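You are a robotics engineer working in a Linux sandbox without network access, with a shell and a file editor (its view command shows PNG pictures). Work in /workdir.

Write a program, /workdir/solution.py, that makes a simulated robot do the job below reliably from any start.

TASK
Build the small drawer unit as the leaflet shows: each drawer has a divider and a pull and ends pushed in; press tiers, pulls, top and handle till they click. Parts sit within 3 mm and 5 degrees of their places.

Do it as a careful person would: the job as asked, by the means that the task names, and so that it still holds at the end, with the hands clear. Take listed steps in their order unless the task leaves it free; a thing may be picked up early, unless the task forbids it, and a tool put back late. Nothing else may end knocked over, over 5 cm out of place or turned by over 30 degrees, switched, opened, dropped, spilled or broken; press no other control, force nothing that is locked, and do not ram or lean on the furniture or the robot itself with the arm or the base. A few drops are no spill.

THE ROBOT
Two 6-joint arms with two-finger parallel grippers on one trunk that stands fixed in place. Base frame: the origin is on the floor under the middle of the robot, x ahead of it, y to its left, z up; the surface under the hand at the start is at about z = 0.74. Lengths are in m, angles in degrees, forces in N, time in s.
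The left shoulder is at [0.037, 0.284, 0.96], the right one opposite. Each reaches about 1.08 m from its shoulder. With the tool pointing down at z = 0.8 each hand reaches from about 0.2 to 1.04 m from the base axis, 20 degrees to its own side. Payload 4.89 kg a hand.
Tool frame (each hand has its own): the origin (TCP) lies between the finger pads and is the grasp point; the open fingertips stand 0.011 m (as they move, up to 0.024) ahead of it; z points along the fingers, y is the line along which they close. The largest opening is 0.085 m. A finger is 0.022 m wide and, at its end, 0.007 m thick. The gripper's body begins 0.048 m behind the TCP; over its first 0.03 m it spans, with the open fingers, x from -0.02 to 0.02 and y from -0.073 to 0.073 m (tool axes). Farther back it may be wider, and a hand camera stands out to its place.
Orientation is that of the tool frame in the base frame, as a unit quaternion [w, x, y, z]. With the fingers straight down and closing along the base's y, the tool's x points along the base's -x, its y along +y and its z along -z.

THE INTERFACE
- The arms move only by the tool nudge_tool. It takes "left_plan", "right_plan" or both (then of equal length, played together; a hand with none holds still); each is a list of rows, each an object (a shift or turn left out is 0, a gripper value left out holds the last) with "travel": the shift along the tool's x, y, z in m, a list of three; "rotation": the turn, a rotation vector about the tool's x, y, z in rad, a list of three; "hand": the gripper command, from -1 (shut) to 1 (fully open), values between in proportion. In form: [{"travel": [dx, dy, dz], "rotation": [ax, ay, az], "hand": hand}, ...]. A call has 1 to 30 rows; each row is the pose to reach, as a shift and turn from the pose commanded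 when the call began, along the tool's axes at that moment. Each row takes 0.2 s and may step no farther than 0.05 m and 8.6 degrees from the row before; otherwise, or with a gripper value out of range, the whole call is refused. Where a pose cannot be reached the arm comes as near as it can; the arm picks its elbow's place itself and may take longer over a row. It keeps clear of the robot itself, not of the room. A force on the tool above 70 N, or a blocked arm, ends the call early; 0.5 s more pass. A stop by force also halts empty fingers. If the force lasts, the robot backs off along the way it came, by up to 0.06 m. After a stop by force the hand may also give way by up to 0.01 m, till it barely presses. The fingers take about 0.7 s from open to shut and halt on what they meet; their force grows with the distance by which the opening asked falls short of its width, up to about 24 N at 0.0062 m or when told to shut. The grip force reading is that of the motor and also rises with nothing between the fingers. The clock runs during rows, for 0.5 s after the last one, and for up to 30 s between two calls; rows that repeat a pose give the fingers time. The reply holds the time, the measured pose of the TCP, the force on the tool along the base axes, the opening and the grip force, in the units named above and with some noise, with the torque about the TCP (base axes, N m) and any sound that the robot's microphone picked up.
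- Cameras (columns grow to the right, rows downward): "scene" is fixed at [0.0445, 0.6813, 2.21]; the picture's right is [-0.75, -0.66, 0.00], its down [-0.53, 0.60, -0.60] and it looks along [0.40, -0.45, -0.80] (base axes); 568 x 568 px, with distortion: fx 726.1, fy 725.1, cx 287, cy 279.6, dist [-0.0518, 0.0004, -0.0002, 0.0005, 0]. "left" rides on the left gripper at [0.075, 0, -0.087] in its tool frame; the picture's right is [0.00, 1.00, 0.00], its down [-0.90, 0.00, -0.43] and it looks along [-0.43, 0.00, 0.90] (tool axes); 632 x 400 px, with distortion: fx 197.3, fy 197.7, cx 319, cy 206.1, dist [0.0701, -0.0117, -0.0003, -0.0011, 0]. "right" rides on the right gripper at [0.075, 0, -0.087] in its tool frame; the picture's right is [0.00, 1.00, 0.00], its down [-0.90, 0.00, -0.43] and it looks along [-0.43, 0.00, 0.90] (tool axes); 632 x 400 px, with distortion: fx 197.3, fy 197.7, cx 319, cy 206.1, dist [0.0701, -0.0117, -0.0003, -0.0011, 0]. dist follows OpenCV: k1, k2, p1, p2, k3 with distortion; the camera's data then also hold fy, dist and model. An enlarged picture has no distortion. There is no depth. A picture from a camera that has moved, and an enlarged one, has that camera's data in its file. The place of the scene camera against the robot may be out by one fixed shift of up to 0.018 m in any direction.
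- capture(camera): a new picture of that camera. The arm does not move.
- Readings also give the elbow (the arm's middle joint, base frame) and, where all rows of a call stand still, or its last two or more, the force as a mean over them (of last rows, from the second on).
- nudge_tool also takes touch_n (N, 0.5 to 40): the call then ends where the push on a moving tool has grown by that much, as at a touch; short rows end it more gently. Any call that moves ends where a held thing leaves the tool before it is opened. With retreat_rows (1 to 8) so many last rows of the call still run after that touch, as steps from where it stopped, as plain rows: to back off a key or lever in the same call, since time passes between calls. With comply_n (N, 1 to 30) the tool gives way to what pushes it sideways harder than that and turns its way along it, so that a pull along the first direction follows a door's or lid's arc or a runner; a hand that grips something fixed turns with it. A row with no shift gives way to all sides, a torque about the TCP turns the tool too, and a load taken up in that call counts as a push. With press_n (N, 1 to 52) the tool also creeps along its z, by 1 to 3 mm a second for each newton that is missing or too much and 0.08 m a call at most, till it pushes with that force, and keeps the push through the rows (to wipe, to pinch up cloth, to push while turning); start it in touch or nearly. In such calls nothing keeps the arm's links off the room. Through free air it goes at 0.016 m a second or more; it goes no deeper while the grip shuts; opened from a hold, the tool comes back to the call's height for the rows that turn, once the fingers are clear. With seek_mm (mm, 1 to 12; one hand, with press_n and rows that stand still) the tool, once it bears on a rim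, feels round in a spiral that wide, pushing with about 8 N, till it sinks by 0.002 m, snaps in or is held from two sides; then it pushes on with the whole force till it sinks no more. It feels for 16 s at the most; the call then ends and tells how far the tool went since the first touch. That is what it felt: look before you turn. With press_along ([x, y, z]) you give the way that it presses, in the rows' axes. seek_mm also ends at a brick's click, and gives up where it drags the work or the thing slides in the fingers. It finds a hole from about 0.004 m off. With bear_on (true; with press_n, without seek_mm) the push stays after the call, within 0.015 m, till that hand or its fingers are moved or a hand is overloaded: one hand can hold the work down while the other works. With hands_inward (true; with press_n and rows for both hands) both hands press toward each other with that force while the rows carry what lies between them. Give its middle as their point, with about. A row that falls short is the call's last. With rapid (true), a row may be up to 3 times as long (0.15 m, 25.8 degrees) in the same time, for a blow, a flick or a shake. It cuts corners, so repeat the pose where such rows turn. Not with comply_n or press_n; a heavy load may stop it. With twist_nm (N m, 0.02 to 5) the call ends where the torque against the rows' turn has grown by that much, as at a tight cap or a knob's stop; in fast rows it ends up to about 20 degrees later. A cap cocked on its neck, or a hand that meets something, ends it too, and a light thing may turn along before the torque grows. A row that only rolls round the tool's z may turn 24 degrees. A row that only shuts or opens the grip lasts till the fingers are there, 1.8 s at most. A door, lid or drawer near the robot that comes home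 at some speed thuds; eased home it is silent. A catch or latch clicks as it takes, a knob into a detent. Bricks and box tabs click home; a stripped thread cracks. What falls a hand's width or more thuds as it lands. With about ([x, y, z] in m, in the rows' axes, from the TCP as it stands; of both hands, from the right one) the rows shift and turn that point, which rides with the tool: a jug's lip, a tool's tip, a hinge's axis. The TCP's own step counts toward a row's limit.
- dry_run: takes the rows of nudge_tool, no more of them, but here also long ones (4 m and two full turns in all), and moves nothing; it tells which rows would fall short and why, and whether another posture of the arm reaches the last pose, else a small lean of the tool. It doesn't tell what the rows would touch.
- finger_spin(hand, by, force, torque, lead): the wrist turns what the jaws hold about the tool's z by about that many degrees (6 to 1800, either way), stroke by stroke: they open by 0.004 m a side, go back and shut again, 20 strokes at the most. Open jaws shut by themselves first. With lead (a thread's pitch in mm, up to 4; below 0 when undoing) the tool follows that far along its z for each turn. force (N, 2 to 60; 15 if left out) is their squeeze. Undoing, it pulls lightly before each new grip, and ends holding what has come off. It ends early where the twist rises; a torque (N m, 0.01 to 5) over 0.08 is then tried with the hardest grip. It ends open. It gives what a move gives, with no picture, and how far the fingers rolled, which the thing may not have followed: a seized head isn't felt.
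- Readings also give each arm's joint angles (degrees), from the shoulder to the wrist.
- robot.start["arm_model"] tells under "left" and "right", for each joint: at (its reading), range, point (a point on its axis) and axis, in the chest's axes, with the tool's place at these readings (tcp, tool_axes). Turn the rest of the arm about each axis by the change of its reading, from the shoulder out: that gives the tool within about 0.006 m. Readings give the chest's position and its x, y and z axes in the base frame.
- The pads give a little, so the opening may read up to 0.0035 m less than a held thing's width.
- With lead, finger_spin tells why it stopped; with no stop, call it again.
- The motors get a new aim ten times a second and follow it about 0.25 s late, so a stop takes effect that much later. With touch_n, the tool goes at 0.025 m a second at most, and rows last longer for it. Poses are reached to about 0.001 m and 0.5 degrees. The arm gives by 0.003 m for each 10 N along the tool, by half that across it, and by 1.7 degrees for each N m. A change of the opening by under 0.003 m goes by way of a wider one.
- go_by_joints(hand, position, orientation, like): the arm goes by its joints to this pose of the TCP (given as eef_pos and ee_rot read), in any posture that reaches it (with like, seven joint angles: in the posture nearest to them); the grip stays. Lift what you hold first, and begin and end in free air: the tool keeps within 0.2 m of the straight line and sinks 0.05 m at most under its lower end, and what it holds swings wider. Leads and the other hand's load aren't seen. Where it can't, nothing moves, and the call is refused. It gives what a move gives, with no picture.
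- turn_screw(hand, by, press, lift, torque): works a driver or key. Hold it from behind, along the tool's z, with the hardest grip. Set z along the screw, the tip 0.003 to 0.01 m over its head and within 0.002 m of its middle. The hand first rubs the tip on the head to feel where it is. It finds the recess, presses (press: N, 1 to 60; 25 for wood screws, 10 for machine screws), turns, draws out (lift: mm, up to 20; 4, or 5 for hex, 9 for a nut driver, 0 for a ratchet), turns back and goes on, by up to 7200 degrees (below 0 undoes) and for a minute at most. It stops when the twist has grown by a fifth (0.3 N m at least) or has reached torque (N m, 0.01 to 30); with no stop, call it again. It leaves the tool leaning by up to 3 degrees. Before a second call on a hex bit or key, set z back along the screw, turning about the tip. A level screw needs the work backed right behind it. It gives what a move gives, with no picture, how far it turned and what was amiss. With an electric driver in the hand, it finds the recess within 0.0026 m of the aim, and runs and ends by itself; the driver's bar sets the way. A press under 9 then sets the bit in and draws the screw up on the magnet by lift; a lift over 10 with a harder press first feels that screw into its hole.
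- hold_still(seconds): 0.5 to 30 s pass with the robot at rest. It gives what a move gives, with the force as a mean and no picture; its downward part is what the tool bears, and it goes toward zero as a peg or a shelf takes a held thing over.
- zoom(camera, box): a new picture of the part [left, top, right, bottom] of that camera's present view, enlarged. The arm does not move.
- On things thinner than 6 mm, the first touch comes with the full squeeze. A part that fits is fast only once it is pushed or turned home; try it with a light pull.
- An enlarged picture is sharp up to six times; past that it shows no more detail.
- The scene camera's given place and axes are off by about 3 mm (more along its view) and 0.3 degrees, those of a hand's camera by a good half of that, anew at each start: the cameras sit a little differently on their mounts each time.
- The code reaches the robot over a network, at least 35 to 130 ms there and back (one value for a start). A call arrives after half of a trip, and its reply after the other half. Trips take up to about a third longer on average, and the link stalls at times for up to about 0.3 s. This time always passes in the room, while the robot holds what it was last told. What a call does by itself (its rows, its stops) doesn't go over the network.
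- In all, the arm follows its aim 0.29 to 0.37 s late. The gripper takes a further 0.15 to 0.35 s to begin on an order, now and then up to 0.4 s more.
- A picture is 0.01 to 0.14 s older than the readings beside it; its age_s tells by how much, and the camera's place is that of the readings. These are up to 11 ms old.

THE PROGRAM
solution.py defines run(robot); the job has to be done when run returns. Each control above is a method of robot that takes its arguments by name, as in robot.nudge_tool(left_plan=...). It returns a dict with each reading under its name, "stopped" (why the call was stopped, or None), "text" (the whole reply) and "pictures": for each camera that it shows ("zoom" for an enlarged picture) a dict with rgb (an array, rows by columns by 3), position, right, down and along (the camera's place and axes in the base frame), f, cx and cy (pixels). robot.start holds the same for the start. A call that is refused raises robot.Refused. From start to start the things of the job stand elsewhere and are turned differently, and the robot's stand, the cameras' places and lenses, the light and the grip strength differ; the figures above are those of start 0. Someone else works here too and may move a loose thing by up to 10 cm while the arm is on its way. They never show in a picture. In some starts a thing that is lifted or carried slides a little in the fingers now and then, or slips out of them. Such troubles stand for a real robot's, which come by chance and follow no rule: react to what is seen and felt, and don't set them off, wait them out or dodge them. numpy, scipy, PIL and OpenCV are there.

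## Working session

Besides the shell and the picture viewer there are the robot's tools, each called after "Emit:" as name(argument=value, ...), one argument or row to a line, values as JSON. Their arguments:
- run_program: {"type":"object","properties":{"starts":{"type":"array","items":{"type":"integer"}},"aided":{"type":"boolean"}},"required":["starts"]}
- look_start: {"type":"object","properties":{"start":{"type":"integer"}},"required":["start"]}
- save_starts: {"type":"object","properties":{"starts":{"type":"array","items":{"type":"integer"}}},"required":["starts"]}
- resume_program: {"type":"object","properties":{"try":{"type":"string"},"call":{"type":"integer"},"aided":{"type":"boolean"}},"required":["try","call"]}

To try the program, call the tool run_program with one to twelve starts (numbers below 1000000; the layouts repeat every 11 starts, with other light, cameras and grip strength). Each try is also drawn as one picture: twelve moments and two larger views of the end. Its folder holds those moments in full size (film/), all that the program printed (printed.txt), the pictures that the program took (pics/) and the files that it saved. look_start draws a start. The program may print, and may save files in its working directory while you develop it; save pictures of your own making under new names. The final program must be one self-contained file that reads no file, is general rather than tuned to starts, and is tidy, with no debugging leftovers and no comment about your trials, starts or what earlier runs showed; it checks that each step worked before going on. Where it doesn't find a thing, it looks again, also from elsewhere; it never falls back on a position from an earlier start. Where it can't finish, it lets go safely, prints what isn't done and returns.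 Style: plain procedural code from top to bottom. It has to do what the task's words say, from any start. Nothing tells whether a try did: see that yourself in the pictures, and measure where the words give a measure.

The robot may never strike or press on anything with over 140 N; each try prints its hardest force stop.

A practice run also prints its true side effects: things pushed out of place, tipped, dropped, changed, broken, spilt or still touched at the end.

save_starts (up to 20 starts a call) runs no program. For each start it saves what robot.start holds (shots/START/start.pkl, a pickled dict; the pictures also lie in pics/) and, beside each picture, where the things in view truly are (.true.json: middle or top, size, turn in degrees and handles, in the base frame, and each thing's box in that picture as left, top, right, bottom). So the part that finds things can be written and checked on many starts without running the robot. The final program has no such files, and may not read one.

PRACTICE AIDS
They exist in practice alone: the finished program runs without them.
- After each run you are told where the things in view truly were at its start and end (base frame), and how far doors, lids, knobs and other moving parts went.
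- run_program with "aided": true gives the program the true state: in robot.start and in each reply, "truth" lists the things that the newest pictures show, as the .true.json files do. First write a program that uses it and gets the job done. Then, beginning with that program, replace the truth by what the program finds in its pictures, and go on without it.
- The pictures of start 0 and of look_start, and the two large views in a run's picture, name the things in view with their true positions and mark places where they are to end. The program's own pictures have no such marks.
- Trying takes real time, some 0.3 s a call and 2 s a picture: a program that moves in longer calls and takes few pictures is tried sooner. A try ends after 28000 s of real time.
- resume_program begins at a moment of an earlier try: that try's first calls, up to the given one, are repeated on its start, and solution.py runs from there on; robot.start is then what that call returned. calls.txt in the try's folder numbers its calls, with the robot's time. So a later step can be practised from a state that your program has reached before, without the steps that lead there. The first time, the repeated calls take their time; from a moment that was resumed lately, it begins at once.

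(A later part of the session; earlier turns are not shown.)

```bash
cd /workdir && cat dev/p2_see.py
```

```text
# ---------------------------------------------------------------- pictures

# Logarithms of red over green and of blue over green, less those of the table.
TINTS = {"table": (0.0, 0.0), "plain": (0.13, -0.1), "purple": (0.3, 0.5), "yellow": (0.34, -1.15),
         "teal": (-0.7, -0.14), "wood": (0.45, -0.6), "leaf": (-0.25, -0.9)}


def snap(hand, box):
    """An enlarged picture, with the state of the robot when it was taken."""
    reply = world["robot"].zoom(camera=hand, box=[int(round(side)) for side in box])
    listen(reply)
    return dict(reply["pictures"]["zoom"], hand=hand, tools={each: tool_at(each) for each in HANDS})


def camera_of(picture):
    return picture["tools"][picture["hand"]] @ pose(CAMERA_AT, CAMERA_AXES) @ screw(world["mount"][picture["hand"]])


def pixels(picture, points):
    seen = carry(inverse(camera_of(picture)), points)
    return seen[..., :2] / np.maximum(seen[..., 2:], MM) * picture["f"] + (picture["cx"], picture["cy"])


def in_frame(picture, spots):
    return ((spots > 2) & (spots < np.array(picture["rgb"].shape[1::-1]) - 3)).all(-1)


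def sample(image, spots):
    spots = np.clip(spots, -9, 9999).astype(np.float32)
    return cv2.remap(image, spots[..., 0], spots[..., 1], cv2.INTER_LINEAR, borderMode=cv2.BORDER_REPLICATE)


def shades(picture):
    if "shades" not in picture:
        picture["shades"] = np.log(cv2.GaussianBlur(picture["rgb"].astype(np.float32), (0, 0), 0.7) + 12)
    return picture["shades"]


def tints(picture):
    """Two colour ratios and the brightness of each pixel."""
    red, green, blue = cv2.split(np.log(cv2.GaussianBlur(picture["rgb"].astype(np.float32), (0, 0), 1.3) + 4))
    return np.dstack([red - green, blue - green, (red + green + blue) / 3])


def learn_table_tint(pictures):
    ground = table_grid(0.01, 0)[8:45, 15:95]
    for hand in HANDS:
        values = np.vstack([sample(tints(picture), pixels(picture, ground))[in_frame(picture, pixels(picture, ground))]
                            for picture in pictures if picture["hand"] == hand])
        counts, reds, blues = np.histogram2d(values[:, 0], values[:, 1], np.arange(-0.5, 0.5, 0.01))
        red, blue = np.unravel_index(ndimage.gaussian_filter(counts, 2).argmax(), counts.shape)
        world["tint"][hand] = np.median(values[np.hypot(values[:, 0] - reds[red], values[:, 1] - blues[blue]) < 0.04], 0)


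def colour_mask(picture, colour):
    if "masks" not in picture:
        values = tints(picture) - world["tint"][picture["hand"]].astype(np.float32)
        nearest = np.argmin([np.hypot(values[..., 0] - a, values[..., 1] - b) for a, b in TINTS.values()], axis=0)
        masks = {name: nearest == index for index, name in enumerate(TINTS)}
        black = masks["table"] & (values[..., 2] < -1.15)
        masks["table"] &= ~black
        light = values[..., 2] - cv2.blur(values[..., 2] * masks["table"], (99, 99)) / (
            cv2.blur(masks["table"].astype(np.float32), (99, 99)) + 0.02)
        masks["grey"] = black | masks["plain"] & (light < 0.15)
        masks["white"] = masks["plain"] & (light > -0.4)
        masks["teal"] |= (values[..., 0] < -0.16) & (np.abs(values[..., 1] + 0.13) < 0.08)
        masks["yellow"] |= masks["wood"]
        masks["wood"] |= masks["grey"]
        picture["masks"] = masks
    return picture["masks"][colour].astype(np.float32)


def table_grid(step, height):
    x, y = np.meshgrid(np.arange(AREA[0], AREA[1], step), np.arange(AREA[2], AREA[3], step), indexing="ij")
    return np.dstack([x, y, np.full_like(x, world["table"] + height)])


# ------------------------------------------------------------ fitting edges

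def behind(points, eye, frame, boxes, grow):
    """Which points the boxes hide from the eye."""
    local = carry(inverse(frame), points).astype(np.float32)
    ray = carry(inverse(frame), eye).astype(np.float32) - local
    ray = 1 / np.where(np.abs(ray) < 1e-9, 1e-9, ray)
    first, last = np.zeros((len(boxes), len(points)), np.float32), np.ones((len(boxes), len(points)), np.float32)
    for axis in range(3):
        low = (boxes[:, 2 * axis, None] - grow - local[:, axis]) * ray[:, axis]
        high = (boxes[:, 2 * axis + 1, None] + grow - local[:, axis]) * ray[:, axis]
        first, last = np.maximum(first, np.minimum(low, high)), np.minimum(last, np.maximum(low, high))
    return (first < last).any(0)


def covers_in(picture, parts):
    """All that may hide the parts in a picture: its frame, its boxes, how much to grow them, and its colour."""
    return ([(picture["tools"][holder_of(other)] @ other["grip"] if holder_of(other) else other["pose"],
              other["shape"]["boxes"], -0.06 * MM, other["colour"]) for other in others_than(*parts)]
            + [(picture["tools"][hand], gripper_boxes(opening_of(hand))[:-1], 0.7 * MM, "grey") for hand in HANDS])


def in_view(points, picture, parts, move):
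    """Which points of the parts, moved so, a picture should show."""
    eye = camera_of(picture)[:3, 3]
    clear = in_frame(picture, pixels(picture, points))
    own = [(move @ part["pose"], part["shape"]["boxes"], -0.06 * MM, part["colour"]) for part in parts]
    for frame, boxes, grow, _ in own + covers_in(picture, parts):
        if not clear.any():
            break
        ray = eye - points[clear]
        share = np.clip(((frame[:3, 3] - points[clear]) * ray).sum(1) / (ray * ray).sum(1), 0, 1)
        if np.linalg.norm(points[clear] + share[:, None] * ray - frame[:3, 3], axis=1).min() < 0.16:
            clear[clear] = ~behind(points[clear], eye, frame, boxes, grow)
    return clear


def edge_samples(parts, move, picture, stride):
    """Edge points that a picture should show, their pixels, and the direction across the edge there."""
    eye = camera_of(picture)[:3, 3]
    points = np.vstack([carry(move @ part["pose"], part["shape"]["points"][::stride]) for part in parts])
    along = np.vstack([part["shape"]["along"][::stride] @ (move @ part["pose"])[:3, :3].T for part in parts])
    aside = np.cross(along, points - eye)
    width = np.linalg.norm(aside, axis=1) + 1e-9
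    points += aside * (np.concatenate([part["shape"]["radius"][::stride] for part in parts]) / width)[:, None]
    keep = (width > 0.3 * np.linalg.norm(points - eye, axis=1)) & in_view(points, picture, parts, move)
    points, spots = points[keep], pixels(picture, points[keep])
    tangent = pixels(picture, points + MM * along[keep]) - spots
    return points, spots, tangent[:, ::-1] * (1, -1) / (np.linalg.norm(tangent, axis=1, keepdims=True) + 1e-9)


def edge_peaks(picture, spots, across, reach):
    """The strength, 0 to 1, and the exact place of the edges met on a line through each spot."""
    steps = np.arange(-reach - 2, reach + 3)
    line = spots[:, None] + steps[None, :, None] * across[:, None]
    values = sum(sample(shades(picture), line + side * (across[:, None, ::-1] * (1, -1))) for side in (-1.5, 0, 1.5))
    slope = np.linalg.norm(values[:, 2:] - values[:, :-2], axis=2) / 3
    before, here, after = slope[:, :-2], slope[:, 1:-1], slope[:, 2:]
    strength = ((here > before) & (here >= after)) * here ** 3 / (here ** 3 + 0.075 ** 3)
    return strength, steps[2:-2] + np.clip(0.5 * (before - after) / (before - 2 * here + after - 1e-9), -0.5, 0.5)


def search_weights(slopes, strength, weights, spread):
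    """Draws samples, ever closer together, for the move that lays most edge points on edges."""
    reach = strength.shape[1] // 2
    mean, root = np.zeros(len(weights)), spread * np.eye(len(weights))
    for _ in range(6):
        blur = max(0.8, 0.22 * np.sqrt(((slopes @ root) ** 2).sum(1).mean()))
        smooth = np.minimum(ndimage.gaussian_filter1d(strength, blur, axis=1) * 2.5 * blur, 1)
        smooth[:, [0, -1]] = smooth.mean(1, keepdims=True)
        tries = mean + world["rng"].standard_normal((300, len(weights))) @ root.T
        columns = np.clip(tries @ slopes.T + reach + 0.5, 0, 2 * reach).astype(int)
        score = smooth[np.arange(len(slopes)), columns].mean(1) - 0.003 * ((weights + tries) ** 2).sum(1)
        best = tries[np.argsort(-score)[:24]]
        mean = best[:12].mean(0)
        root = np.linalg.cholesky(np.atleast_2d(np.cov(best.T)) + 0.08 * root @ root.T)
    return weights + mean


def settle_weights(slopes, strength, places, weights):
    """Least squares on the nearest edges. Returns the weights, and each point's edge and agreement."""
    step, rows = np.zeros(len(weights)), np.arange(len(slopes))
    for width in (2.0, 1.5, 1.2, 1.0, 0.8, 0.8):
        pull = strength * np.exp(-0.5 * ((places - (slopes @ step)[:, None]) / width) ** 2)
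        nearest = pull.argmax(1)
        trust = 0.25 * pull[rows, nearest, None] * slopes
        step = np.linalg.solve(trust.T @ slopes + np.eye(len(weights)), trust.T @ places[rows, nearest] - weights)
    return weights + step, places[rows, nearest], pull[rows, nearest]


def colour_share(parts, move, pictures):
    found = []
    for picture in pictures:
        for part in parts:
            points = carry(move @ part["pose"], part["shape"]["skin"])
            points = points[in_view(points, picture, parts, move)]
            if len(points):
                mask = cv2.dilate(colour_mask(picture, part["colour"]), np.ones((3, 3), np.uint8))
                found += list(sample(mask, pixels(picture, points)[None])[0])
    return float(np.mean(found)) if found else 0.0


def fit(parts, pictures, frame, spread, rough=False):
    """Moves the parts as one, by about spread (mm and degrees along frame's axes), onto their edges.

    Each picture may slide a little as well, since no camera's place is known exactly.
    Returns the move, the share of edge points that were met, by how many these
    outweigh the rest, the share of the right colour, and the pairs of points
    and pixels for each picture.
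    """
    modes = np.diag(np.r_[np.array(spread[:3]) * MM, np.radians(spread[3:])])[:, np.flatnonzero(spread)]
    weights, slides = np.zeros(modes.shape[1]), np.zeros((len(pictures), 2))
    plays = [picture["f"] * (0.25 * MM / apart(camera_of(picture), frame)[0] + 0.0012) for picture in pictures]

    def move_by(values):
        return frame @ screw(modes @ values) @ inverse(frame)

    for search, stride in ((1.0, 5), (0, 3)) if rough else ((1.0, 3), (0.2, 2), (0, 1), (0, 1)):
        move = move_by(weights)
        nudges = [move_by(weights + 0.01 * unit) @ inverse(move) for unit in np.eye(len(weights))]
        seen, slopes = [], []
        for index, picture in enumerate(pictures):
            points, spots, across = edge_samples(parts, move, picture, stride)
            if len(points) > 3:
                seen.append((picture, points, spots + plays[index] * slides[index], across))
                slopes.append(np.c_[np.array([100 * ((pixels(picture, carry(nudge, points)) - spots) * across).sum(1) for nudge in nudges]).T,
                                    np.kron(np.eye(len(pictures))[index], plays[index] * across)])
        if sum(len(each[1]) for each in seen) * stride < 40:
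            return {"move": np.eye(4), "edges": 0.0, "gain": 0.0, "colour": 0.0, "quality": 0.0, "pairs": []}
        slopes = np.vstack(slopes)
        reach = int(min(90, 5 + 2.6 * search * np.sqrt((slopes ** 2).sum(1).mean())))
        peaks = [edge_peaks(picture, spots, across, reach) for picture, _, spots, across in seen]
        strength, places = (np.vstack(each) for each in zip(*peaks))
        if search:
            weights = search_weights(slopes[:, :len(weights)], strength, weights, search)
        else:
            values, found, agreement = settle_weights(slopes, strength, places, np.r_[weights, slides.ravel()])
            weights, slides = values[:len(weights)], values[len(weights):].reshape(-1, 2)
    ends = np.cumsum([len(each[1]) for each in seen])[:-1]
    pairs = [(picture, carry(inverse(move), points)[met], (spots + offsets[:, None] * across)[met], across[met])
             for (picture, points, spots, across), offsets, met
             in zip(seen, np.split(found, ends), np.split(agreement > 0.35, ends))]
    move = move_by(weights)
    edges, colour = float(agreement.mean()), colour_share(parts, move, pictures)
    return {"move": move, "edges": edges, "gain": (edges - 0.25) * stride * len(agreement), "colour": colour,
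            "quality": edges * colour ** 2, "pairs": pairs}


def fit_standing(parts, pictures, shift, swing, rough=False):
    """A fit of parts that can only have slid and turned on what they stand on. The cameras may misjudge the height."""
    frame = upright(*centre_of(parts[0]), yaw_of(parts[0]["pose"]))
    result = fit(parts, pictures, frame, (*np.broadcast_to(shift, 2), 0 if rough else 0.4, 0, 0, swing), rough)
    result["move"][2, 3] = 0
    return result


def is_sound(result, least=0.42):
    return result["edges"] > least and result["colour"] > 0.35


def follow(part, pictures):
    """Follows a standing part, and first its base, to where the pictures show it. Returns whether they do."""
    while part["fast"]:
        part = part["base"]
    if part["base"] is not None:
        follow(part["base"], pictures)
    running = part["kind"] == "drawer" and part["placed"]
    near, far = (((0.4, 1.5), 0.2), ((0.4, 8), 0.2)) if running else ((1.5, 1.2), (7, 6))
    group = with_riders(part, part["base"]["pose"] @ pose(part["seat"][:3, 3] * (0, 1, 1)) if running else part["pose"], True)
    result = fit_standing(group, pictures, *near)
    if result["edges"] < 0.52:
        wider = fit_standing(group, pictures, *far)
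        result = wider if wider["edges"] > result["edges"] + 0.04 else result
    if not is_sound(result, 0.3 if running else 0.42):
        return False
    put(part, result["move"] @ group[0]["pose"])
    if part["base"] is not None:
        part["seat"] = inverse(part["base"]["pose"]) @ part["pose"]
    return True


# ------------------------------------------------------------ finding parts

def colour_map(pictures, colour, height, step):
    """How surely each place on a level above the table shows a colour."""
    ground = table_grid(step, height)
    total, count = 0, 0
    for picture in pictures:
        spots = pixels(picture, ground)
        inside = in_frame(picture, spots)
        total, count = total + inside * sample(colour_mask(picture, colour), spots), count + inside
    return (total / np.maximum(count, 1)).astype(np.float32) ** 2


def map_value(field, points, *levels):
    """What a map of the table, one cell each MAP_STEP, holds under the points."""
    cells = np.round((points[..., :2] - (AREA[0], AREA[2])) / MAP_STEP).astype(int)
    return field[(np.clip(cells[..., 0], 0, field.shape[0] - 1), np.clip(cells[..., 1], 0, field.shape[1] - 1), *levels)]


def table_margin(points):
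    return map_value(world["margin"], points)


def outline_table(pictures):
    """Maps how far each place lies inside the table's edges."""
    bare = (colour_map(pictures, "table", 0, MAP_STEP) > 0.2).astype(np.uint8)
    top = np.zeros_like(bare)
    cv2.fillConvexPoly(top, cv2.convexHull(cv2.findNonZero(cv2.morphologyEx(bare, cv2.MORPH_OPEN, np.ones((5, 5))))), 1)
    world["margin"] = MAP_STEP * (ndimage.distance_transform_edt(top) - ndimage.distance_transform_edt(1 - top))


def map_obstacles(pictures):
    """Maps the room left around all that is neither table nor part, level by level."""
    masks = []
    for picture in pictures:
        mask = colour_mask(picture, "table")
        for part in others_than(*world["held"].values()):
            corners = carry(part["pose"], widened(part["shape"], 0.004))
            cv2.fillConvexPoly(mask, cv2.convexHull(np.round(pixels(picture, corners)).astype(np.int32)), 1.0)
        masks.append(cv2.erode(cv2.morphologyEx(cv2.medianBlur(mask, 5), cv2.MORPH_OPEN, np.ones((9, 9))), np.ones((3, 3))))
    filled, levels = world["margin"] > 0.012, []
    for height in np.arange(0, MAP_HEIGHT, MAP_STEP):
        ground = table_grid(MAP_STEP, height)
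        for picture, mask in zip(pictures, masks):
            spots = pixels(picture, ground)
            filled = filled & ~(in_frame(picture, spots) & (sample(mask, spots) > 0.5))
        filled = ndimage.binary_opening(filled, np.ones((2, 2)))
        levels.append(filled)
    world["room"] = MAP_STEP * ndimage.distance_transform_edt(~np.dstack(levels)).astype(np.float32)


def proposals(part, pictures, level, near, count):
    """Upright poses on a level, within a circle, at which the part's widest section covers its colour best."""
    step = 0.002 if part["kind"] in ("pull", "divider", "handle") else 0.004
    rest = pose(level * UP - part["shape"]["middle"] * (1, 1, 0))
    ticks = np.arange(-0.1, 0.1001, step) if step > 0.003 else np.arange(-0.056, 0.0561, step)
    plane = np.stack(np.meshgrid(ticks, ticks, [0.0], indexing="ij"), -1).reshape(-1, 3)
    heights = carry(rest, part["shape"]["boxes"].reshape(-1, 3, 2).mean(2))[:, 2]
    sections = [box_distance(carry(inverse(rest), plane + z * UP), part["shape"]["boxes"]) < step / 2 for z in heights]
    widest = int(np.argmax(np.sum(sections, axis=1)))
    section = sections[widest].reshape(len(ticks), -1).astype(np.float32)
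    ring = cv2.dilate(section, np.ones((7, 7), np.uint8)) - cv2.dilate(section, np.ones((3, 3), np.uint8))
    kernel = section / section.sum() - 0.5 * ring / ring.sum()
    colours = colour_map(pictures, part["colour"], heights[widest] - world["table"], step)
    ground = table_grid(step, 0)
    allowed = np.linalg.norm(ground[..., :2] - near[0][:2], axis=2) < near[1]
    colours *= table_margin(ground) > -0.01
    allowed &= table_margin(ground) > 0
    for other in others_than(part):
        if other["kind"] != "rack" and not holder_of(other):
            corners = (carry(other["pose"], other["shape"]["corners"])[:, 1::-1] - ground[0, 0, 1::-1]) / step
            cv2.fillConvexPoly(colours, cv2.convexHull(np.round(corners).astype(np.int32)), 0.0)
    yaws = np.arange(0, 180 if part["kind"] in SYMMETRIC else 360, 10)
    pivot = (len(ticks) // 2,) * 2
    scores = np.array([allowed * cv2.filter2D(colours, -1, cv2.warpAffine(
        kernel, cv2.getRotationMatrix2D(pivot, float(yaw), 1), kernel.shape), borderType=cv2.BORDER_CONSTANT) for yaw in yaws])
    found = []
    while len(found) < count and scores.max() > 0.3:
        k, i, j = np.unravel_index(scores.argmax(), scores.shape)
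        found.append(upright(*ground[i, j, :2], 0, yaws[k]) @ rest)
        scores[np.arange(k - 3, k + 4) % len(yaws), max(0, i - 8):i + 9, max(0, j - 8):j + 9] = 0
    return found


def best_pose(part, pictures, poses):
    """Of the given poses, each fitted, the one that suits the pictures best, and its quality."""
    def fitted(place, shift, swing, rough):
        result = fit_standing(with_riders(part, place), pictures, shift, swing, rough)
        return result["move"] @ place, result["quality"]

    if not poses:
        return None, 0.0
    swing = 15 if part["kind"] == "pull" else 6
    ranked = sorted((fitted(place, 5, swing, True) for place in poses), key=lambda each: -each[1])
    best = max((fitted(place, 2, 3, False) for place, _ in ranked[:3]), key=lambda each: each[1])
    if part["kind"] not in TWO_FACED or part["placed"]:
        return best
    centre = carry(best[0], part["shape"]["middle"])
    return max((fitted(spun(best[0], centre, UP, yaw), 1.5, 1.5, False) for yaw in (0, 180)), key=lambda each: each[1])


def look(hand, parts, border=0.012):
    """An enlarged picture of the parts, where they are thought to be."""
    lens, tool = world["lens"][hand], tool_at(hand)
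    corners = np.vstack([carry(part["pose"], widened(part["shape"], border)) for part in parts])
    seen = carry(inverse(tool @ pose(CAMERA_AT, CAMERA_AXES)), corners)
    spots = seen[:, :2] / np.maximum(seen[:, 2:], 0.02) * lens["f"] + (lens["cx"], lens["cy"])
    whole = np.array(lens["rgb"].shape[1::-1])
    low, high = np.clip(spots.min(0), 0, whole), np.clip(spots.max(0), 0, whole)
    size = whole * np.clip(((high - low) / whole).max(), 0.2, 1)
    corner = np.clip((low + high - size) / 2, 0, whole - size)
    return snap(hand, np.r_[corner, corner + size])


def calibrate(pictures, shift):
    """Finds how the cameras really sit on the hands, and the table's height, from parts seen from many sides."""
    parts = [part for part in world["parts"] if part["kind"] in ("tier", "drawer", "tray") and part["pose"] is not None]
    units = np.r_[[2 * MM] * 3, [np.radians(0.2)] * 3]

    def moves(values):
        world["mount"] = {hand: units * values[6 * k:6 * k + 6] for k, hand in enumerate(HANDS)}
        return [pose(centre_of(part) + MM * np.r_[x, y, values[12]], turn(UP, yaw)) @ pose(-centre_of(part))
                for part, (x, y, yaw) in zip(parts, values[13:].reshape(-1, 3))]

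    def misfit(values, pairs):
        tried = moves(values)
        return np.concatenate([values[:12], 0.1 * values[12:]] + [
            ((pixels(picture, carry(tried[index], points[::3])) - spots[::3]) * across[::3]).sum(1)
            for index, (picture, points, spots, across) in pairs])

    pairs = []
    for index, part in enumerate(parts):
        for picture in pictures:
            result = fit_standing([part], [picture], shift, shift / 3)
            if result["edges"] > 0.4 and len(result["pairs"][0][1]) > 150:
                pairs.append((index, result["pairs"][0]))
    guess = np.r_[world["mount"]["left"] / units, world["mount"]["right"] / units, np.zeros(1 + 3 * len(parts))]
    values = least_squares(misfit, guess, loss="soft_l1", f_scale=0.4, max_nfev=12, args=(pairs,)).x
    for part, move in zip(parts, moves(values)):
        part["pose"] = move @ part["pose"]
    for part in others_than(*parts):
        part["pose"] = shifted(part["pose"], values[12] * MM * UP)
    world["table"] += values[12] * MM
```

```bash
cd /workdir && cat dev/p3_move.py
```

```text
# ------------------------------------------------------------ keeping clear

@functools.lru_cache(maxsize=None)
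def gripper_skin(millimetres):
    """Points on the gripper at an opening, and the extra room that each of them needs."""
    boxes, tip = gripper_boxes(millimetres * MM), tip_ahead(millimetres * MM)
    layers = [(boxes[boxes[:, 5] > tip - 0.01], 0.006, 0.0), (boxes[abs(boxes[:, 5] - tip + 0.04) < 0.01], 0.008, 0.0025),
              (boxes[boxes[:, 5] < tip - 0.05], 0.016, 0.005)]
    skins = [box_skin(some, step) for some, step, _ in layers]
    return np.vstack(skins), np.repeat([extra for _, _, extra in layers], [len(skin) for skin in skins])


def gap_to_parts(points, parts, within=0.03):
    gaps = np.full(len(points), within)
    for part in parts:
        local = carry(inverse(part["pose"]), points)
        near = ((local > part["shape"]["low"] - within) & (local < part["shape"]["high"] + within)).all(1)
        if near.any():
            gaps[near] = np.minimum(gaps[near], box_distance(local[near], part["shape"]["boxes"]))
    return gaps


def gap_to_room(points):
    """The distance from what stands on the table and is no part."""
    heights = points[:, 2] - world["table"]
    levels = np.clip(heights / MAP_STEP, 0, world["room"].shape[2] - 1).astype(int)
    return np.hypot(map_value(world["room"], points, levels), np.maximum(0, heights - MAP_HEIGHT)) - 0.008


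def arm_balls(hand, tool):
    """The arm and its hand as balls: their middles and radii."""
    joints = posture(hand, tool)[2]
    links = [np.linspace(a, b, count) for a, b, count in zip(joints, joints[1:], (8, 3, 3, 3))]
    radii = np.r_[[0.05] * 8, [0.06] * 6, [0.045] * 3, 0.075, 0.035, 0.04]
    return np.vstack(links + [carry(tool, [(0, 0, -0.07), (0, 0, -0.005), (0.082, 0, -0.106)])]), radii


def clearance(tool, opening, parts, load=None):
    """How near the hand, its wrist and its load come to the table, the room and the given parts."""
    points, extra = gripper_skin(round(opening / MM))
    if load is not None:
        points = np.vstack([points, carry(load["grip"], load["shape"]["skin"])])
        extra = np.r_[extra, np.zeros(len(points) - len(extra))]
    points = carry(tool, points)
    gaps = np.minimum(np.minimum(points[:, 2] - world["table"], gap_to_room(points)), gap_to_parts(points, parts))
    wrist = carry(tool, [(0, 0, -0.16), (0, 0, -0.2), (0, 0, -0.25)])
    return min((gaps - extra).min(), gap_to_room(wrist).min() - 0.05, gap_to_parts(wrist, parts, 0.1).min() - 0.05)


def gap_between_arms(hand, tool, other_tool):
    balls = []
    for each, frame in ((hand, tool), (OTHER[hand], other_tool)):
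        middles, radii = arm_balls(each, frame)
        load = world["held"][each]
        if load is not None:
            skin = carry(frame @ load["grip"], load["shape"]["skin"][::7])
            middles, radii = np.vstack([middles, skin]), np.r_[radii, np.full(len(skin), 0.01)]
        balls.append((middles, radii))
    (first, first_radii), (second, second_radii) = balls
    return (np.linalg.norm(first[:, None] - second, axis=2) - first_radii[:, None] - second_radii).min()


def strain(hand, tool):
    """A cost that rises toward the arm's limits, and is endless beyond them."""
    spare, roll, _ = posture(hand, tool)
    cost = np.maximum(0, 0.04 - spare) / 0.02 + np.maximum(0, np.abs(roll) - 100) / 100
    return np.where((spare < LEAST_SPARE) | (spare > 0.5) | (np.abs(roll) > 165), np.inf, cost)


# ------------------------------------------------------------------ routes

def lean_and_yaw(tool):
    """A tool's turn as a lean, a rotation vector that is level, after a yaw."""
    axis = np.cross(-UP, tool[:3, 2])
    lean = axis / (np.linalg.norm(axis) + 1e-12) * np.arccos(np.clip(-tool[2, 2], -1, 1))
    return lean, yaw_of(Rotation.from_rotvec(-lean).as_matrix() @ tool[:3, :3] @ DOWN)


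def swing(hand, start, goal):
    """Rows along a straight line, with the wrist rolling the way that keeps it inside its range."""
    (start_lean, start_yaw), (goal_lean, goal_yaw) = lean_and_yaw(start), lean_and_yaw(goal)
    options = []
    for yaw in wrapped(goal_yaw - start_yaw) + np.array([0, -360, 360]):
        angle = np.hypot(yaw, np.degrees(np.linalg.norm(goal_lean - start_lean)))
        count = int(max(np.ceil(apart(start, goal)[0] / 0.04), np.ceil(angle / 7.5), 1))
        path = [pose(start[:3, 3] + share * (goal[:3, 3] - start[:3, 3]),
                     Rotation.from_rotvec(start_lean + share * (goal_lean - start_lean)).as_matrix()
                     @ tool_axes(start_yaw + share * yaw)) for share in np.arange(1, count + 1) / count]
        options.append((np.abs(np.diff([posture(hand, tool)[1] for tool in [start] + path])).max() > 180, abs(yaw), path))
        if not options[-1][0]:
            break
    return min(options, key=lambda option: option[:2])[2]


def within_reach(hand, tool):
    out = np.r_[tool[:2, 3] - world["arms"][hand]["base"][:2], 0]
    return shifted(tool, out / np.linalg.norm(out) * min(0, 1.1 * (posture(hand, tool)[0] - 0.9 * LEAST_SPARE)))


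def route(hand, goal, opening):
    """The lowest path up, across and down to the goal that keeps clear of everything, or None."""
    start, load = world["aim"][hand], world["held"][hand]
    parts = others_than(load)
    needs = [min(0.012, clearance(end, opening, parts, load) - 0.002) for end in (start, goal)]
    lowest = min(start[2, 3], goal[2, 3])
    for height in (lowest, *(max(start[2, 3], goal[2, 3]) + np.array([0, 0.025, 0.05, 0.08, 0.12, 0.17, 0.23]))):
        tops = [within_reach(hand, shifted(end, max(0, height - end[2, 3]) * UP)) for end in (start, goal)]
        legs = [straight(start, tops[0]), [within_reach(hand, tool) for tool in swing(hand, *tops)], straight(tops[1], goal)]
        path, last = [], start
        for tool in sum(legs, []):
            if apart(last, tool)[0] > 0.2 * MM or apart(last, tool)[1] > 0.05:
                path += straight(last, tool, 0.048, 8.3)
                last = tool
        checks = [start] + path
        checks = checks[1:] + [between(a, b, 0.5) for a, b in zip(checks, checks[1:])]
        if all(clearance(tool, opening, parts, load) >= min(
                need + 0.3 * np.linalg.norm((tool - end)[:2, 3]) + 0.002 * max(0, apart(tool, end)[1] - 2)
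                for need, end in zip(needs + [0.012], (start, goal, tool))) for tool in checks):
            return path[:-1] + [between(([start] + path)[-2], goal, 0.8), goal] if path else [goal]
    return None


def resting_tool(hand):
    return pose((0.6, 0.4 * SIDE[hand], world["table"] + 0.32), tool_axes(0))


def travel(hand, goal, opening=None):
    """Takes a hand to a pose in free air; the other hand gives way first if it has to."""
    other = OTHER[hand]
    path = route(hand, goal, max(opening_of(hand), opening or 0))
    if path is None:
        raise RuntimeError("no free way for the %s hand" % hand)
    if min(gap_between_arms(hand, tool, world["aim"][other]) for tool in path) < 0.03:
        retreat = route(other, resting_tool(other), opening_of(other))
        if retreat is None or play({other: retreat}):
            raise RuntimeError("the %s hand could not give way" % other)
    stopped = play({hand: path}, opening)
    if stopped:
        raise RuntimeError("the %s hand was stopped on its way: %s" % (hand, stopped))


def viewpoint(hand, parts, earlier=()):
    """The cost and the pose of a hand whose camera sees the parts well, unlike in earlier pictures, or None."""
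    point = np.mean([centre_of(part) for part in parts], axis=0)
    other = OTHER[hand]
    lens = {"hand": hand, "f": 200.0, "cx": 316, "cy": 200, "rgb": np.zeros((400, 632))}
    options = []
    for distance, tilt, yaw in itertools.product((0.31, 0.36, 0.42), (25, 0, -15, 45) if earlier else (25, 0), range(0, 360, 30)):
        tool = viewing_pose(point, yaw, tilt, distance)
        if (np.isinf(strain(hand, tool)) or SIDE[hand] * tool[1, 3] < -0.18 or gap_between_arms(hand, tool, world["aim"][other]) < 0.05
                or clearance(tool, opening_of(hand), others_than()) < 0.015):
            continue
        view = dict(lens, tools={hand: tool, other: tool_at(other)})
        shares = [len(edge_samples([part], np.eye(4), view, 4)[0]) * 4 / len(part["shape"]["points"]) for part in parts]
        shift, angle = apart(world["aim"][hand], tool)
        sameness = sum(np.exp(6 * (camera_of(view)[:3, 2] @ camera_of(picture)[:3, 2] - 1)) for picture in earlier)
        options.append((0.3 * shift + 0.001 * angle + 0.2 * strain(hand, tool) - 0.004 * tilt * (not earlier) + 2 * distance
                        - 0.3 * np.log(np.array(shares) + 0.02).mean() + sameness, tool))
    return min(options, key=lambda option: option[0], default=None)


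def watch(hand, parts):
    best = viewpoint(hand, parts)
    if best:
        travel(hand, best[1])


# ------------------------------------------------------------------ grasps

def pinch_sites(kind):
    """Where fingertips may close on an upright part: their middle in mm, the axis they close along, the width, a cost."""
    sites = {
        "tier": [((side * 47.5, y, 18), 0, 3, abs(y) / 30) for side in (-1, 1) for y in (4, -16, 24)]
        + [((x, 63.5, 18), 1, 3, 0.3 + abs(x) / 30) for x in (0, -20, 20)],
        "drawer": [((x, -61.8, 7), 1, 2.4, abs(x) / 30) for x in (0, -24, 24)]
        + [((x, 61.8, 10), 1, 2.4, 1 + abs(x) / 30) for x in (0, -20, 20)]
        + [((side * 43.8, y, 10), 0, 2.4, abs(y) / 30) for side in (-1, 1) for y in (-10, -30, 34)],
        "pull": [((0, 0, 3), 1, 24, 0), ((0, -9.5, 3), 0, 13.3, 2), ((0, 7, 3), 0, 31.8, 1)],
        "divider": [((x, 0, 14), 1, 2.9, abs(x) / 15) for x in (0, -12, 12, -22, 22)] + [((0, 0, 21), 1, 2.9, 3)],
        "tray": [((x, side * 63.5, 5), 1, 3, abs(x) / 30) for side in (-1, 1) for x in (0, -20, 20)]
        + [((side * 47.5, y, 5), 0, 3, abs(y) / 40) for side in (-1, 1) for y in (-22, 22)],
        "handle": [((0, 0, 19), 0, 71.4, 0)] + [((x, 0, 27), 1, 10.6, 3 + abs(x) / 15) for x in (0, -12, 12)]}
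    return sites[kind]


def rescue_sites(kind):
    """Where a fallen part may be pinched, from whatever side: the middle in mm, the axis, the width."""
    posts = [((x, y, 8), 1, 12) for x in (-62.5, 62.5) for y in (-59, 59)]
    sites = {
        "tier": posts + [((side * 47.5, y, z), 0, 3) for side in (-1, 1) for y in (-25, 0, 25) for z in (22, 32)]
        + [((x, 63.5, 26), 1, 3) for x in (-22, 0, 22)] + [((x, -48, 1.5), 2, 3) for x in (-20, 20)],
        "drawer": [((side * 43.8, y, 18), 0, 2.4) for side in (-1, 1) for y in (-35, -10, 36)]
        + [((x, side * 61.8, 14), 1, 2.4) for side in (-1, 1) for x in (-22, 0, 22)],
        "pull": [((0, 7, 9), 0, 31.8), ((0, -5, 9), 0, 13.5), ((0, 0, 9), 1, 24), ((0, -3, 9), 2, 17.8)],
        "divider": [((x, 0, 15), 2, 30) for x in (-30, -20, -10, 10, 20, 30)] + [((x, 0, 15), 1, 2.9) for x in (-28, 0, 28)],
        "tray": posts + [((x, side * 63.5, 8), 1, 3) for side in (-1, 1) for x in (-22, 0, 22)]
        + [((side * 47.5, y, 8), 0, 3) for side in (-1, 1) for y in (-25, 25)],
        "handle": [((0, 0, 28), 0, 71.4), ((0, 0, 36), 1, 10.6), ((0, 0, 36), 2, 9.3)]}
    return sites[kind]


def make_grasps(kind, trials):
    """Of the trials, each the fingertips' middle, the tool's axes, a width and a cost, those at which the open fingers fit."""
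    grasps = []
    for tip, axes, width, cost in trials:
        opening = min(FULL_OPENING, (width + 11) * MM)
        tool = pose(tip * MM - axes[:, 2] * tip_ahead(width * MM), axes)
        points, extra = gripper_skin(round(opening / MM))
        if (box_distance(carry(tool, points), SHAPES[kind]["boxes"]) - extra / 2).min() > 0.0012:
            grasps.append({"tool": tool, "width": width * MM, "opening": opening, "cost": cost})
    return grasps


@functools.lru_cache(maxsize=None)
def grasps_of(kind):
    """The tool poses, in the part's frame, at which an upright part is taken."""
    return make_grasps(kind, [(point + 9 * abs(np.sin(np.radians(tilt))) * UP, tool_axes(yaw + 90 * (axis == 0), tilt), width, cost)
                              for point, axis, width, cost in pinch_sites(kind) for yaw in (0, 180) for tilt in range(-60, 61, 5)])


@functools.lru_cache(maxsize=None)
def rescue_grasps_of(kind, flat):
    """Grasps on a fallen part. One that lies flat is aimed at higher up, since the fingertips then feel their way down."""
    trials = []
    for (point, axis, width), side, angle in itertools.product(rescue_sites(kind), (-1, 1), range(0, 360, 15)):
        across = side * np.eye(3)[axis]
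        along = turn(across, angle) @ np.roll(across, 1)
        axes = np.c_[np.cross(across, along), across, along]
        trials += [(point + depth * along, axes, width, 2 - depth / 3) for depth in (-1.5, 2, 5)[not flat:]]
    return make_grasps(kind, trials)


def loose_grasps_on(part):
    """Grasps round the whole of a part from any side, which can only serve to shift it."""
    shape, trials = part["shape"], []
    for yaw, tilt, aside in itertools.product(range(0, 360, 15), range(-40, 41, 20), (-8, 0, 8)):
        axes = part["pose"][:3, :3].T @ tool_axes(yaw, tilt)
        across = (shape["skin"] - shape["middle"]) / MM @ axes[:, 1]
        if np.ptp(across) < 70:
            tip = shape["middle"] / MM + axes @ (aside, (across.min() + across.max()) / 2, 1)
            trials.append((tip, axes, np.ptp(across) - 3, abs(aside) / 8))
    return make_grasps(part["kind"], trials)


def lies_flat(part):
    return bool(np.ptp(carry(part["pose"], part["shape"]["corners"])[:, 2]) < 0.009)


def lifted(part, place, tool):
    """The tool drawn up along its pads, till its fingertips are over the part at that place and over all loose parts."""
    top = max(carry(place, part["shape"]["corners"])[:, 2].max() + 0.012, world["table"] + 0.068)
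    way = UP - tool[2, 1] * tool[:3, 1]
    return shifted(tool, way / max(way[2], 0.3) * max(0.02, top - carry(tool, gripper_skin(20)[0])[:, 2].min()))


def fingers_fit(part, place, grasp, parts):
    """Whether the open hand gets down to its grasp on a part at that place, and up again."""
    tool = place @ grasp["tool"]
    top = lifted(part, place, tool)
    return all(clearance(between(tool, top, share), grasp["opening"], parts + [dict(part, pose=place)] * (share > 0)) > 0.0016
               for share in (0, 0.3, 0.6, 1))


def ways_to_pick(part, rescue, grasps=None):
    """The hands that may take a part, their grasps, and what each pair costs. Setbacks shuffle the costs a little."""
    if holder_of(part):
        return [holder_of(part)], [dict(part["grasp"], tool=inverse(part["grip"]))], np.zeros((1, 1))
    if grasps is None:
        grasps = grasps_of(part["kind"]) + (rescue_grasps_of(part["kind"], lies_flat(part)) if rescue else [])
    grasps = [grasp for grasp in grasps if lean_of(part["pose"] @ grasp["tool"]) < 62]
    picks = part["pose"] @ np.reshape([grasp["tool"] for grasp in grasps], (-1, 4, 4))
    costs = np.array([np.array([grasp["cost"] for grasp in grasps]) + lean_of(picks) / 20 + 2 * np.maximum(0, -SIDE[hand] * picks[:, 1, 3])
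                      + np.maximum(strain(hand, picks), strain(hand, shifted(picks, 0.07 * UP))) for hand in HANDS])
    return HANDS, grasps, costs + world["rng"].random(costs.shape) * max(0, world["setbacks"] - 1)


def picks_of(part, grasps=None):
    """The hands and grasps, the best first, at which the fingers get at a part however it lies."""
    hands, grasps, costs = ways_to_pick(part, True, grasps)
    for h, g in zip(*np.unravel_index(np.argsort(costs, axis=None), costs.shape)):
        if np.isfinite(costs[h, g]) and (holder_of(part) or fingers_fit(part, part["pose"], grasps[g], others_than(part))):
            yield hands[h], grasps[g]


def plan_move(part, places, steepest=62, on_the_way=np.eye(4), extra=0.0, rescue=False):
    """The best hand, grasp and place for taking a part to one of the places, or None."""
    hands, grasps, pick_costs = ways_to_pick(part, rescue)
    tools = np.reshape([grasp["tool"] for grasp in grasps], (-1, 4, 4))
    picks, puts = part["pose"] @ tools, np.array(places)[:, None] @ tools
    hovers = (np.array(places) @ on_the_way)[:, None] @ tools
    swings = np.arccos(np.clip(((picks[..., :3, :3] * puts[..., :3, :3]).sum((-1, -2)) - 1) / 2, -1, 1))
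    leans = np.where(lean_of(puts) < steepest + 12 * bool(holder_of(part)), lean_of(puts), np.inf)
    costs = np.array([cost + np.reshape(extra, (-1, 1)) + swings / 7 + leans / 30
                      + np.maximum(strain(hand, puts), strain(hand, shifted(hovers, 0.06 * UP)))
                      for hand, cost in zip(hands, pick_costs)])
    parts, can_pick, tests = others_than(part), {}, 0
    for index in np.argsort(costs, axis=None):
        h, p, g = np.unravel_index(index, costs.shape)
        if np.isinf(costs[h, p, g]) or tests > 600:
            break
        if g not in can_pick:
            can_pick[g] = holder_of(part) or fingers_fit(part, part["pose"], grasps[g], parts)
        if can_pick[g]:
            tests += 1
            if all(fingers_fit(part, place, grasps[g], parts) for place in (places[p], places[p] @ on_the_way)):
                return {"hand": hands[h], "grasp": grasps[g], "place": places[p], "cost": costs[h, p, g]}
    return None


def hands_fit(part, first, second, gap=0.007):
    """Whether one hand can come to its grasp on a part, and leave it again, while the other one holds its own."""
    for still, moving in ((first, second), (second, first)):
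        points, boxes = gripper_skin(round(moving["opening"] / MM))[0], gripper_boxes(still["opening"])
        for back in (0, 0.015, 0.04, 0.08):
            skin = carry(moving["tool"] @ pose(-back * UP), points)
            if (box_distance(carry(inverse(still["tool"]), skin), boxes).min() < gap
                    or back and box_distance(skin, part["shape"]["boxes"]).min() < 0.0016):
                return False
    return True


def meeting_place(part, giver, first, second):
    """A pose of the part in the air at which both hands, each from its own side, have their grasps on it, or None."""
    places = np.tile(np.eye(4), (20000, 1, 1))
    places[:, :3, :3] = Rotation.random(len(places), 0).as_matrix()
    middles = world["rng"].uniform((0.68, -0.2, world["table"] + 0.12), (0.9, 0.2, world["table"] + 0.34), (len(places), 3))
    places[:, :3, 3] = middles - places[:, :3, :3] @ part["shape"]["middle"]
    costs = 6 * middles[:, 2] + 30 * np.maximum(0, 0.12 - table_margin(middles))
    for hand, grasp in ((giver, first), (OTHER[giver], second)):
        tools = places @ grasp["tool"]
        costs += strain(hand, tools) + strain(hand, tools @ pose(-0.15 * UP)) + (lean_of(tools) / 45) ** 2
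        costs[(lean_of(tools) > 72) | (SIDE[hand] * tools[:, 1, 2] > -0.3)] = np.inf
    for index in np.argsort(costs)[:40]:
        load = dict(part, grip=inverse(first["tool"]))
        if np.isfinite(costs[index]) and all(clearance(places[index] @ grasp["tool"], grasp["opening"], others_than(part), held) > 0.02
                                             for grasp, held in ((first, load), (second, None))):
            return places[index]
    return None


def plan_handover(part):
    """A way to pick a part up as it lies and to pass it to the other hand, which takes it by its top, or None."""
    seconds = [grasp for grasp in grasps_of(part["kind"]) if round(lean_of(grasp["tool"])) in (0, 15, 30, 45)]
    seconds.sort(key=lambda grasp: grasp["cost"] + lean_of(grasp["tool"]) / 12)
    for (hand, first), second in itertools.product(itertools.islice(picks_of(part), 40), seconds):
        if -0.8 < second["tool"][:3, 2] @ first["tool"][:3, 2] < 0.6 and hands_fit(part, first, second):
            place = meeting_place(part, hand, first, second)
            if place is not None:
                return {"hand": hand, "grasp": first, "place": place, "second": second}
    return None
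```

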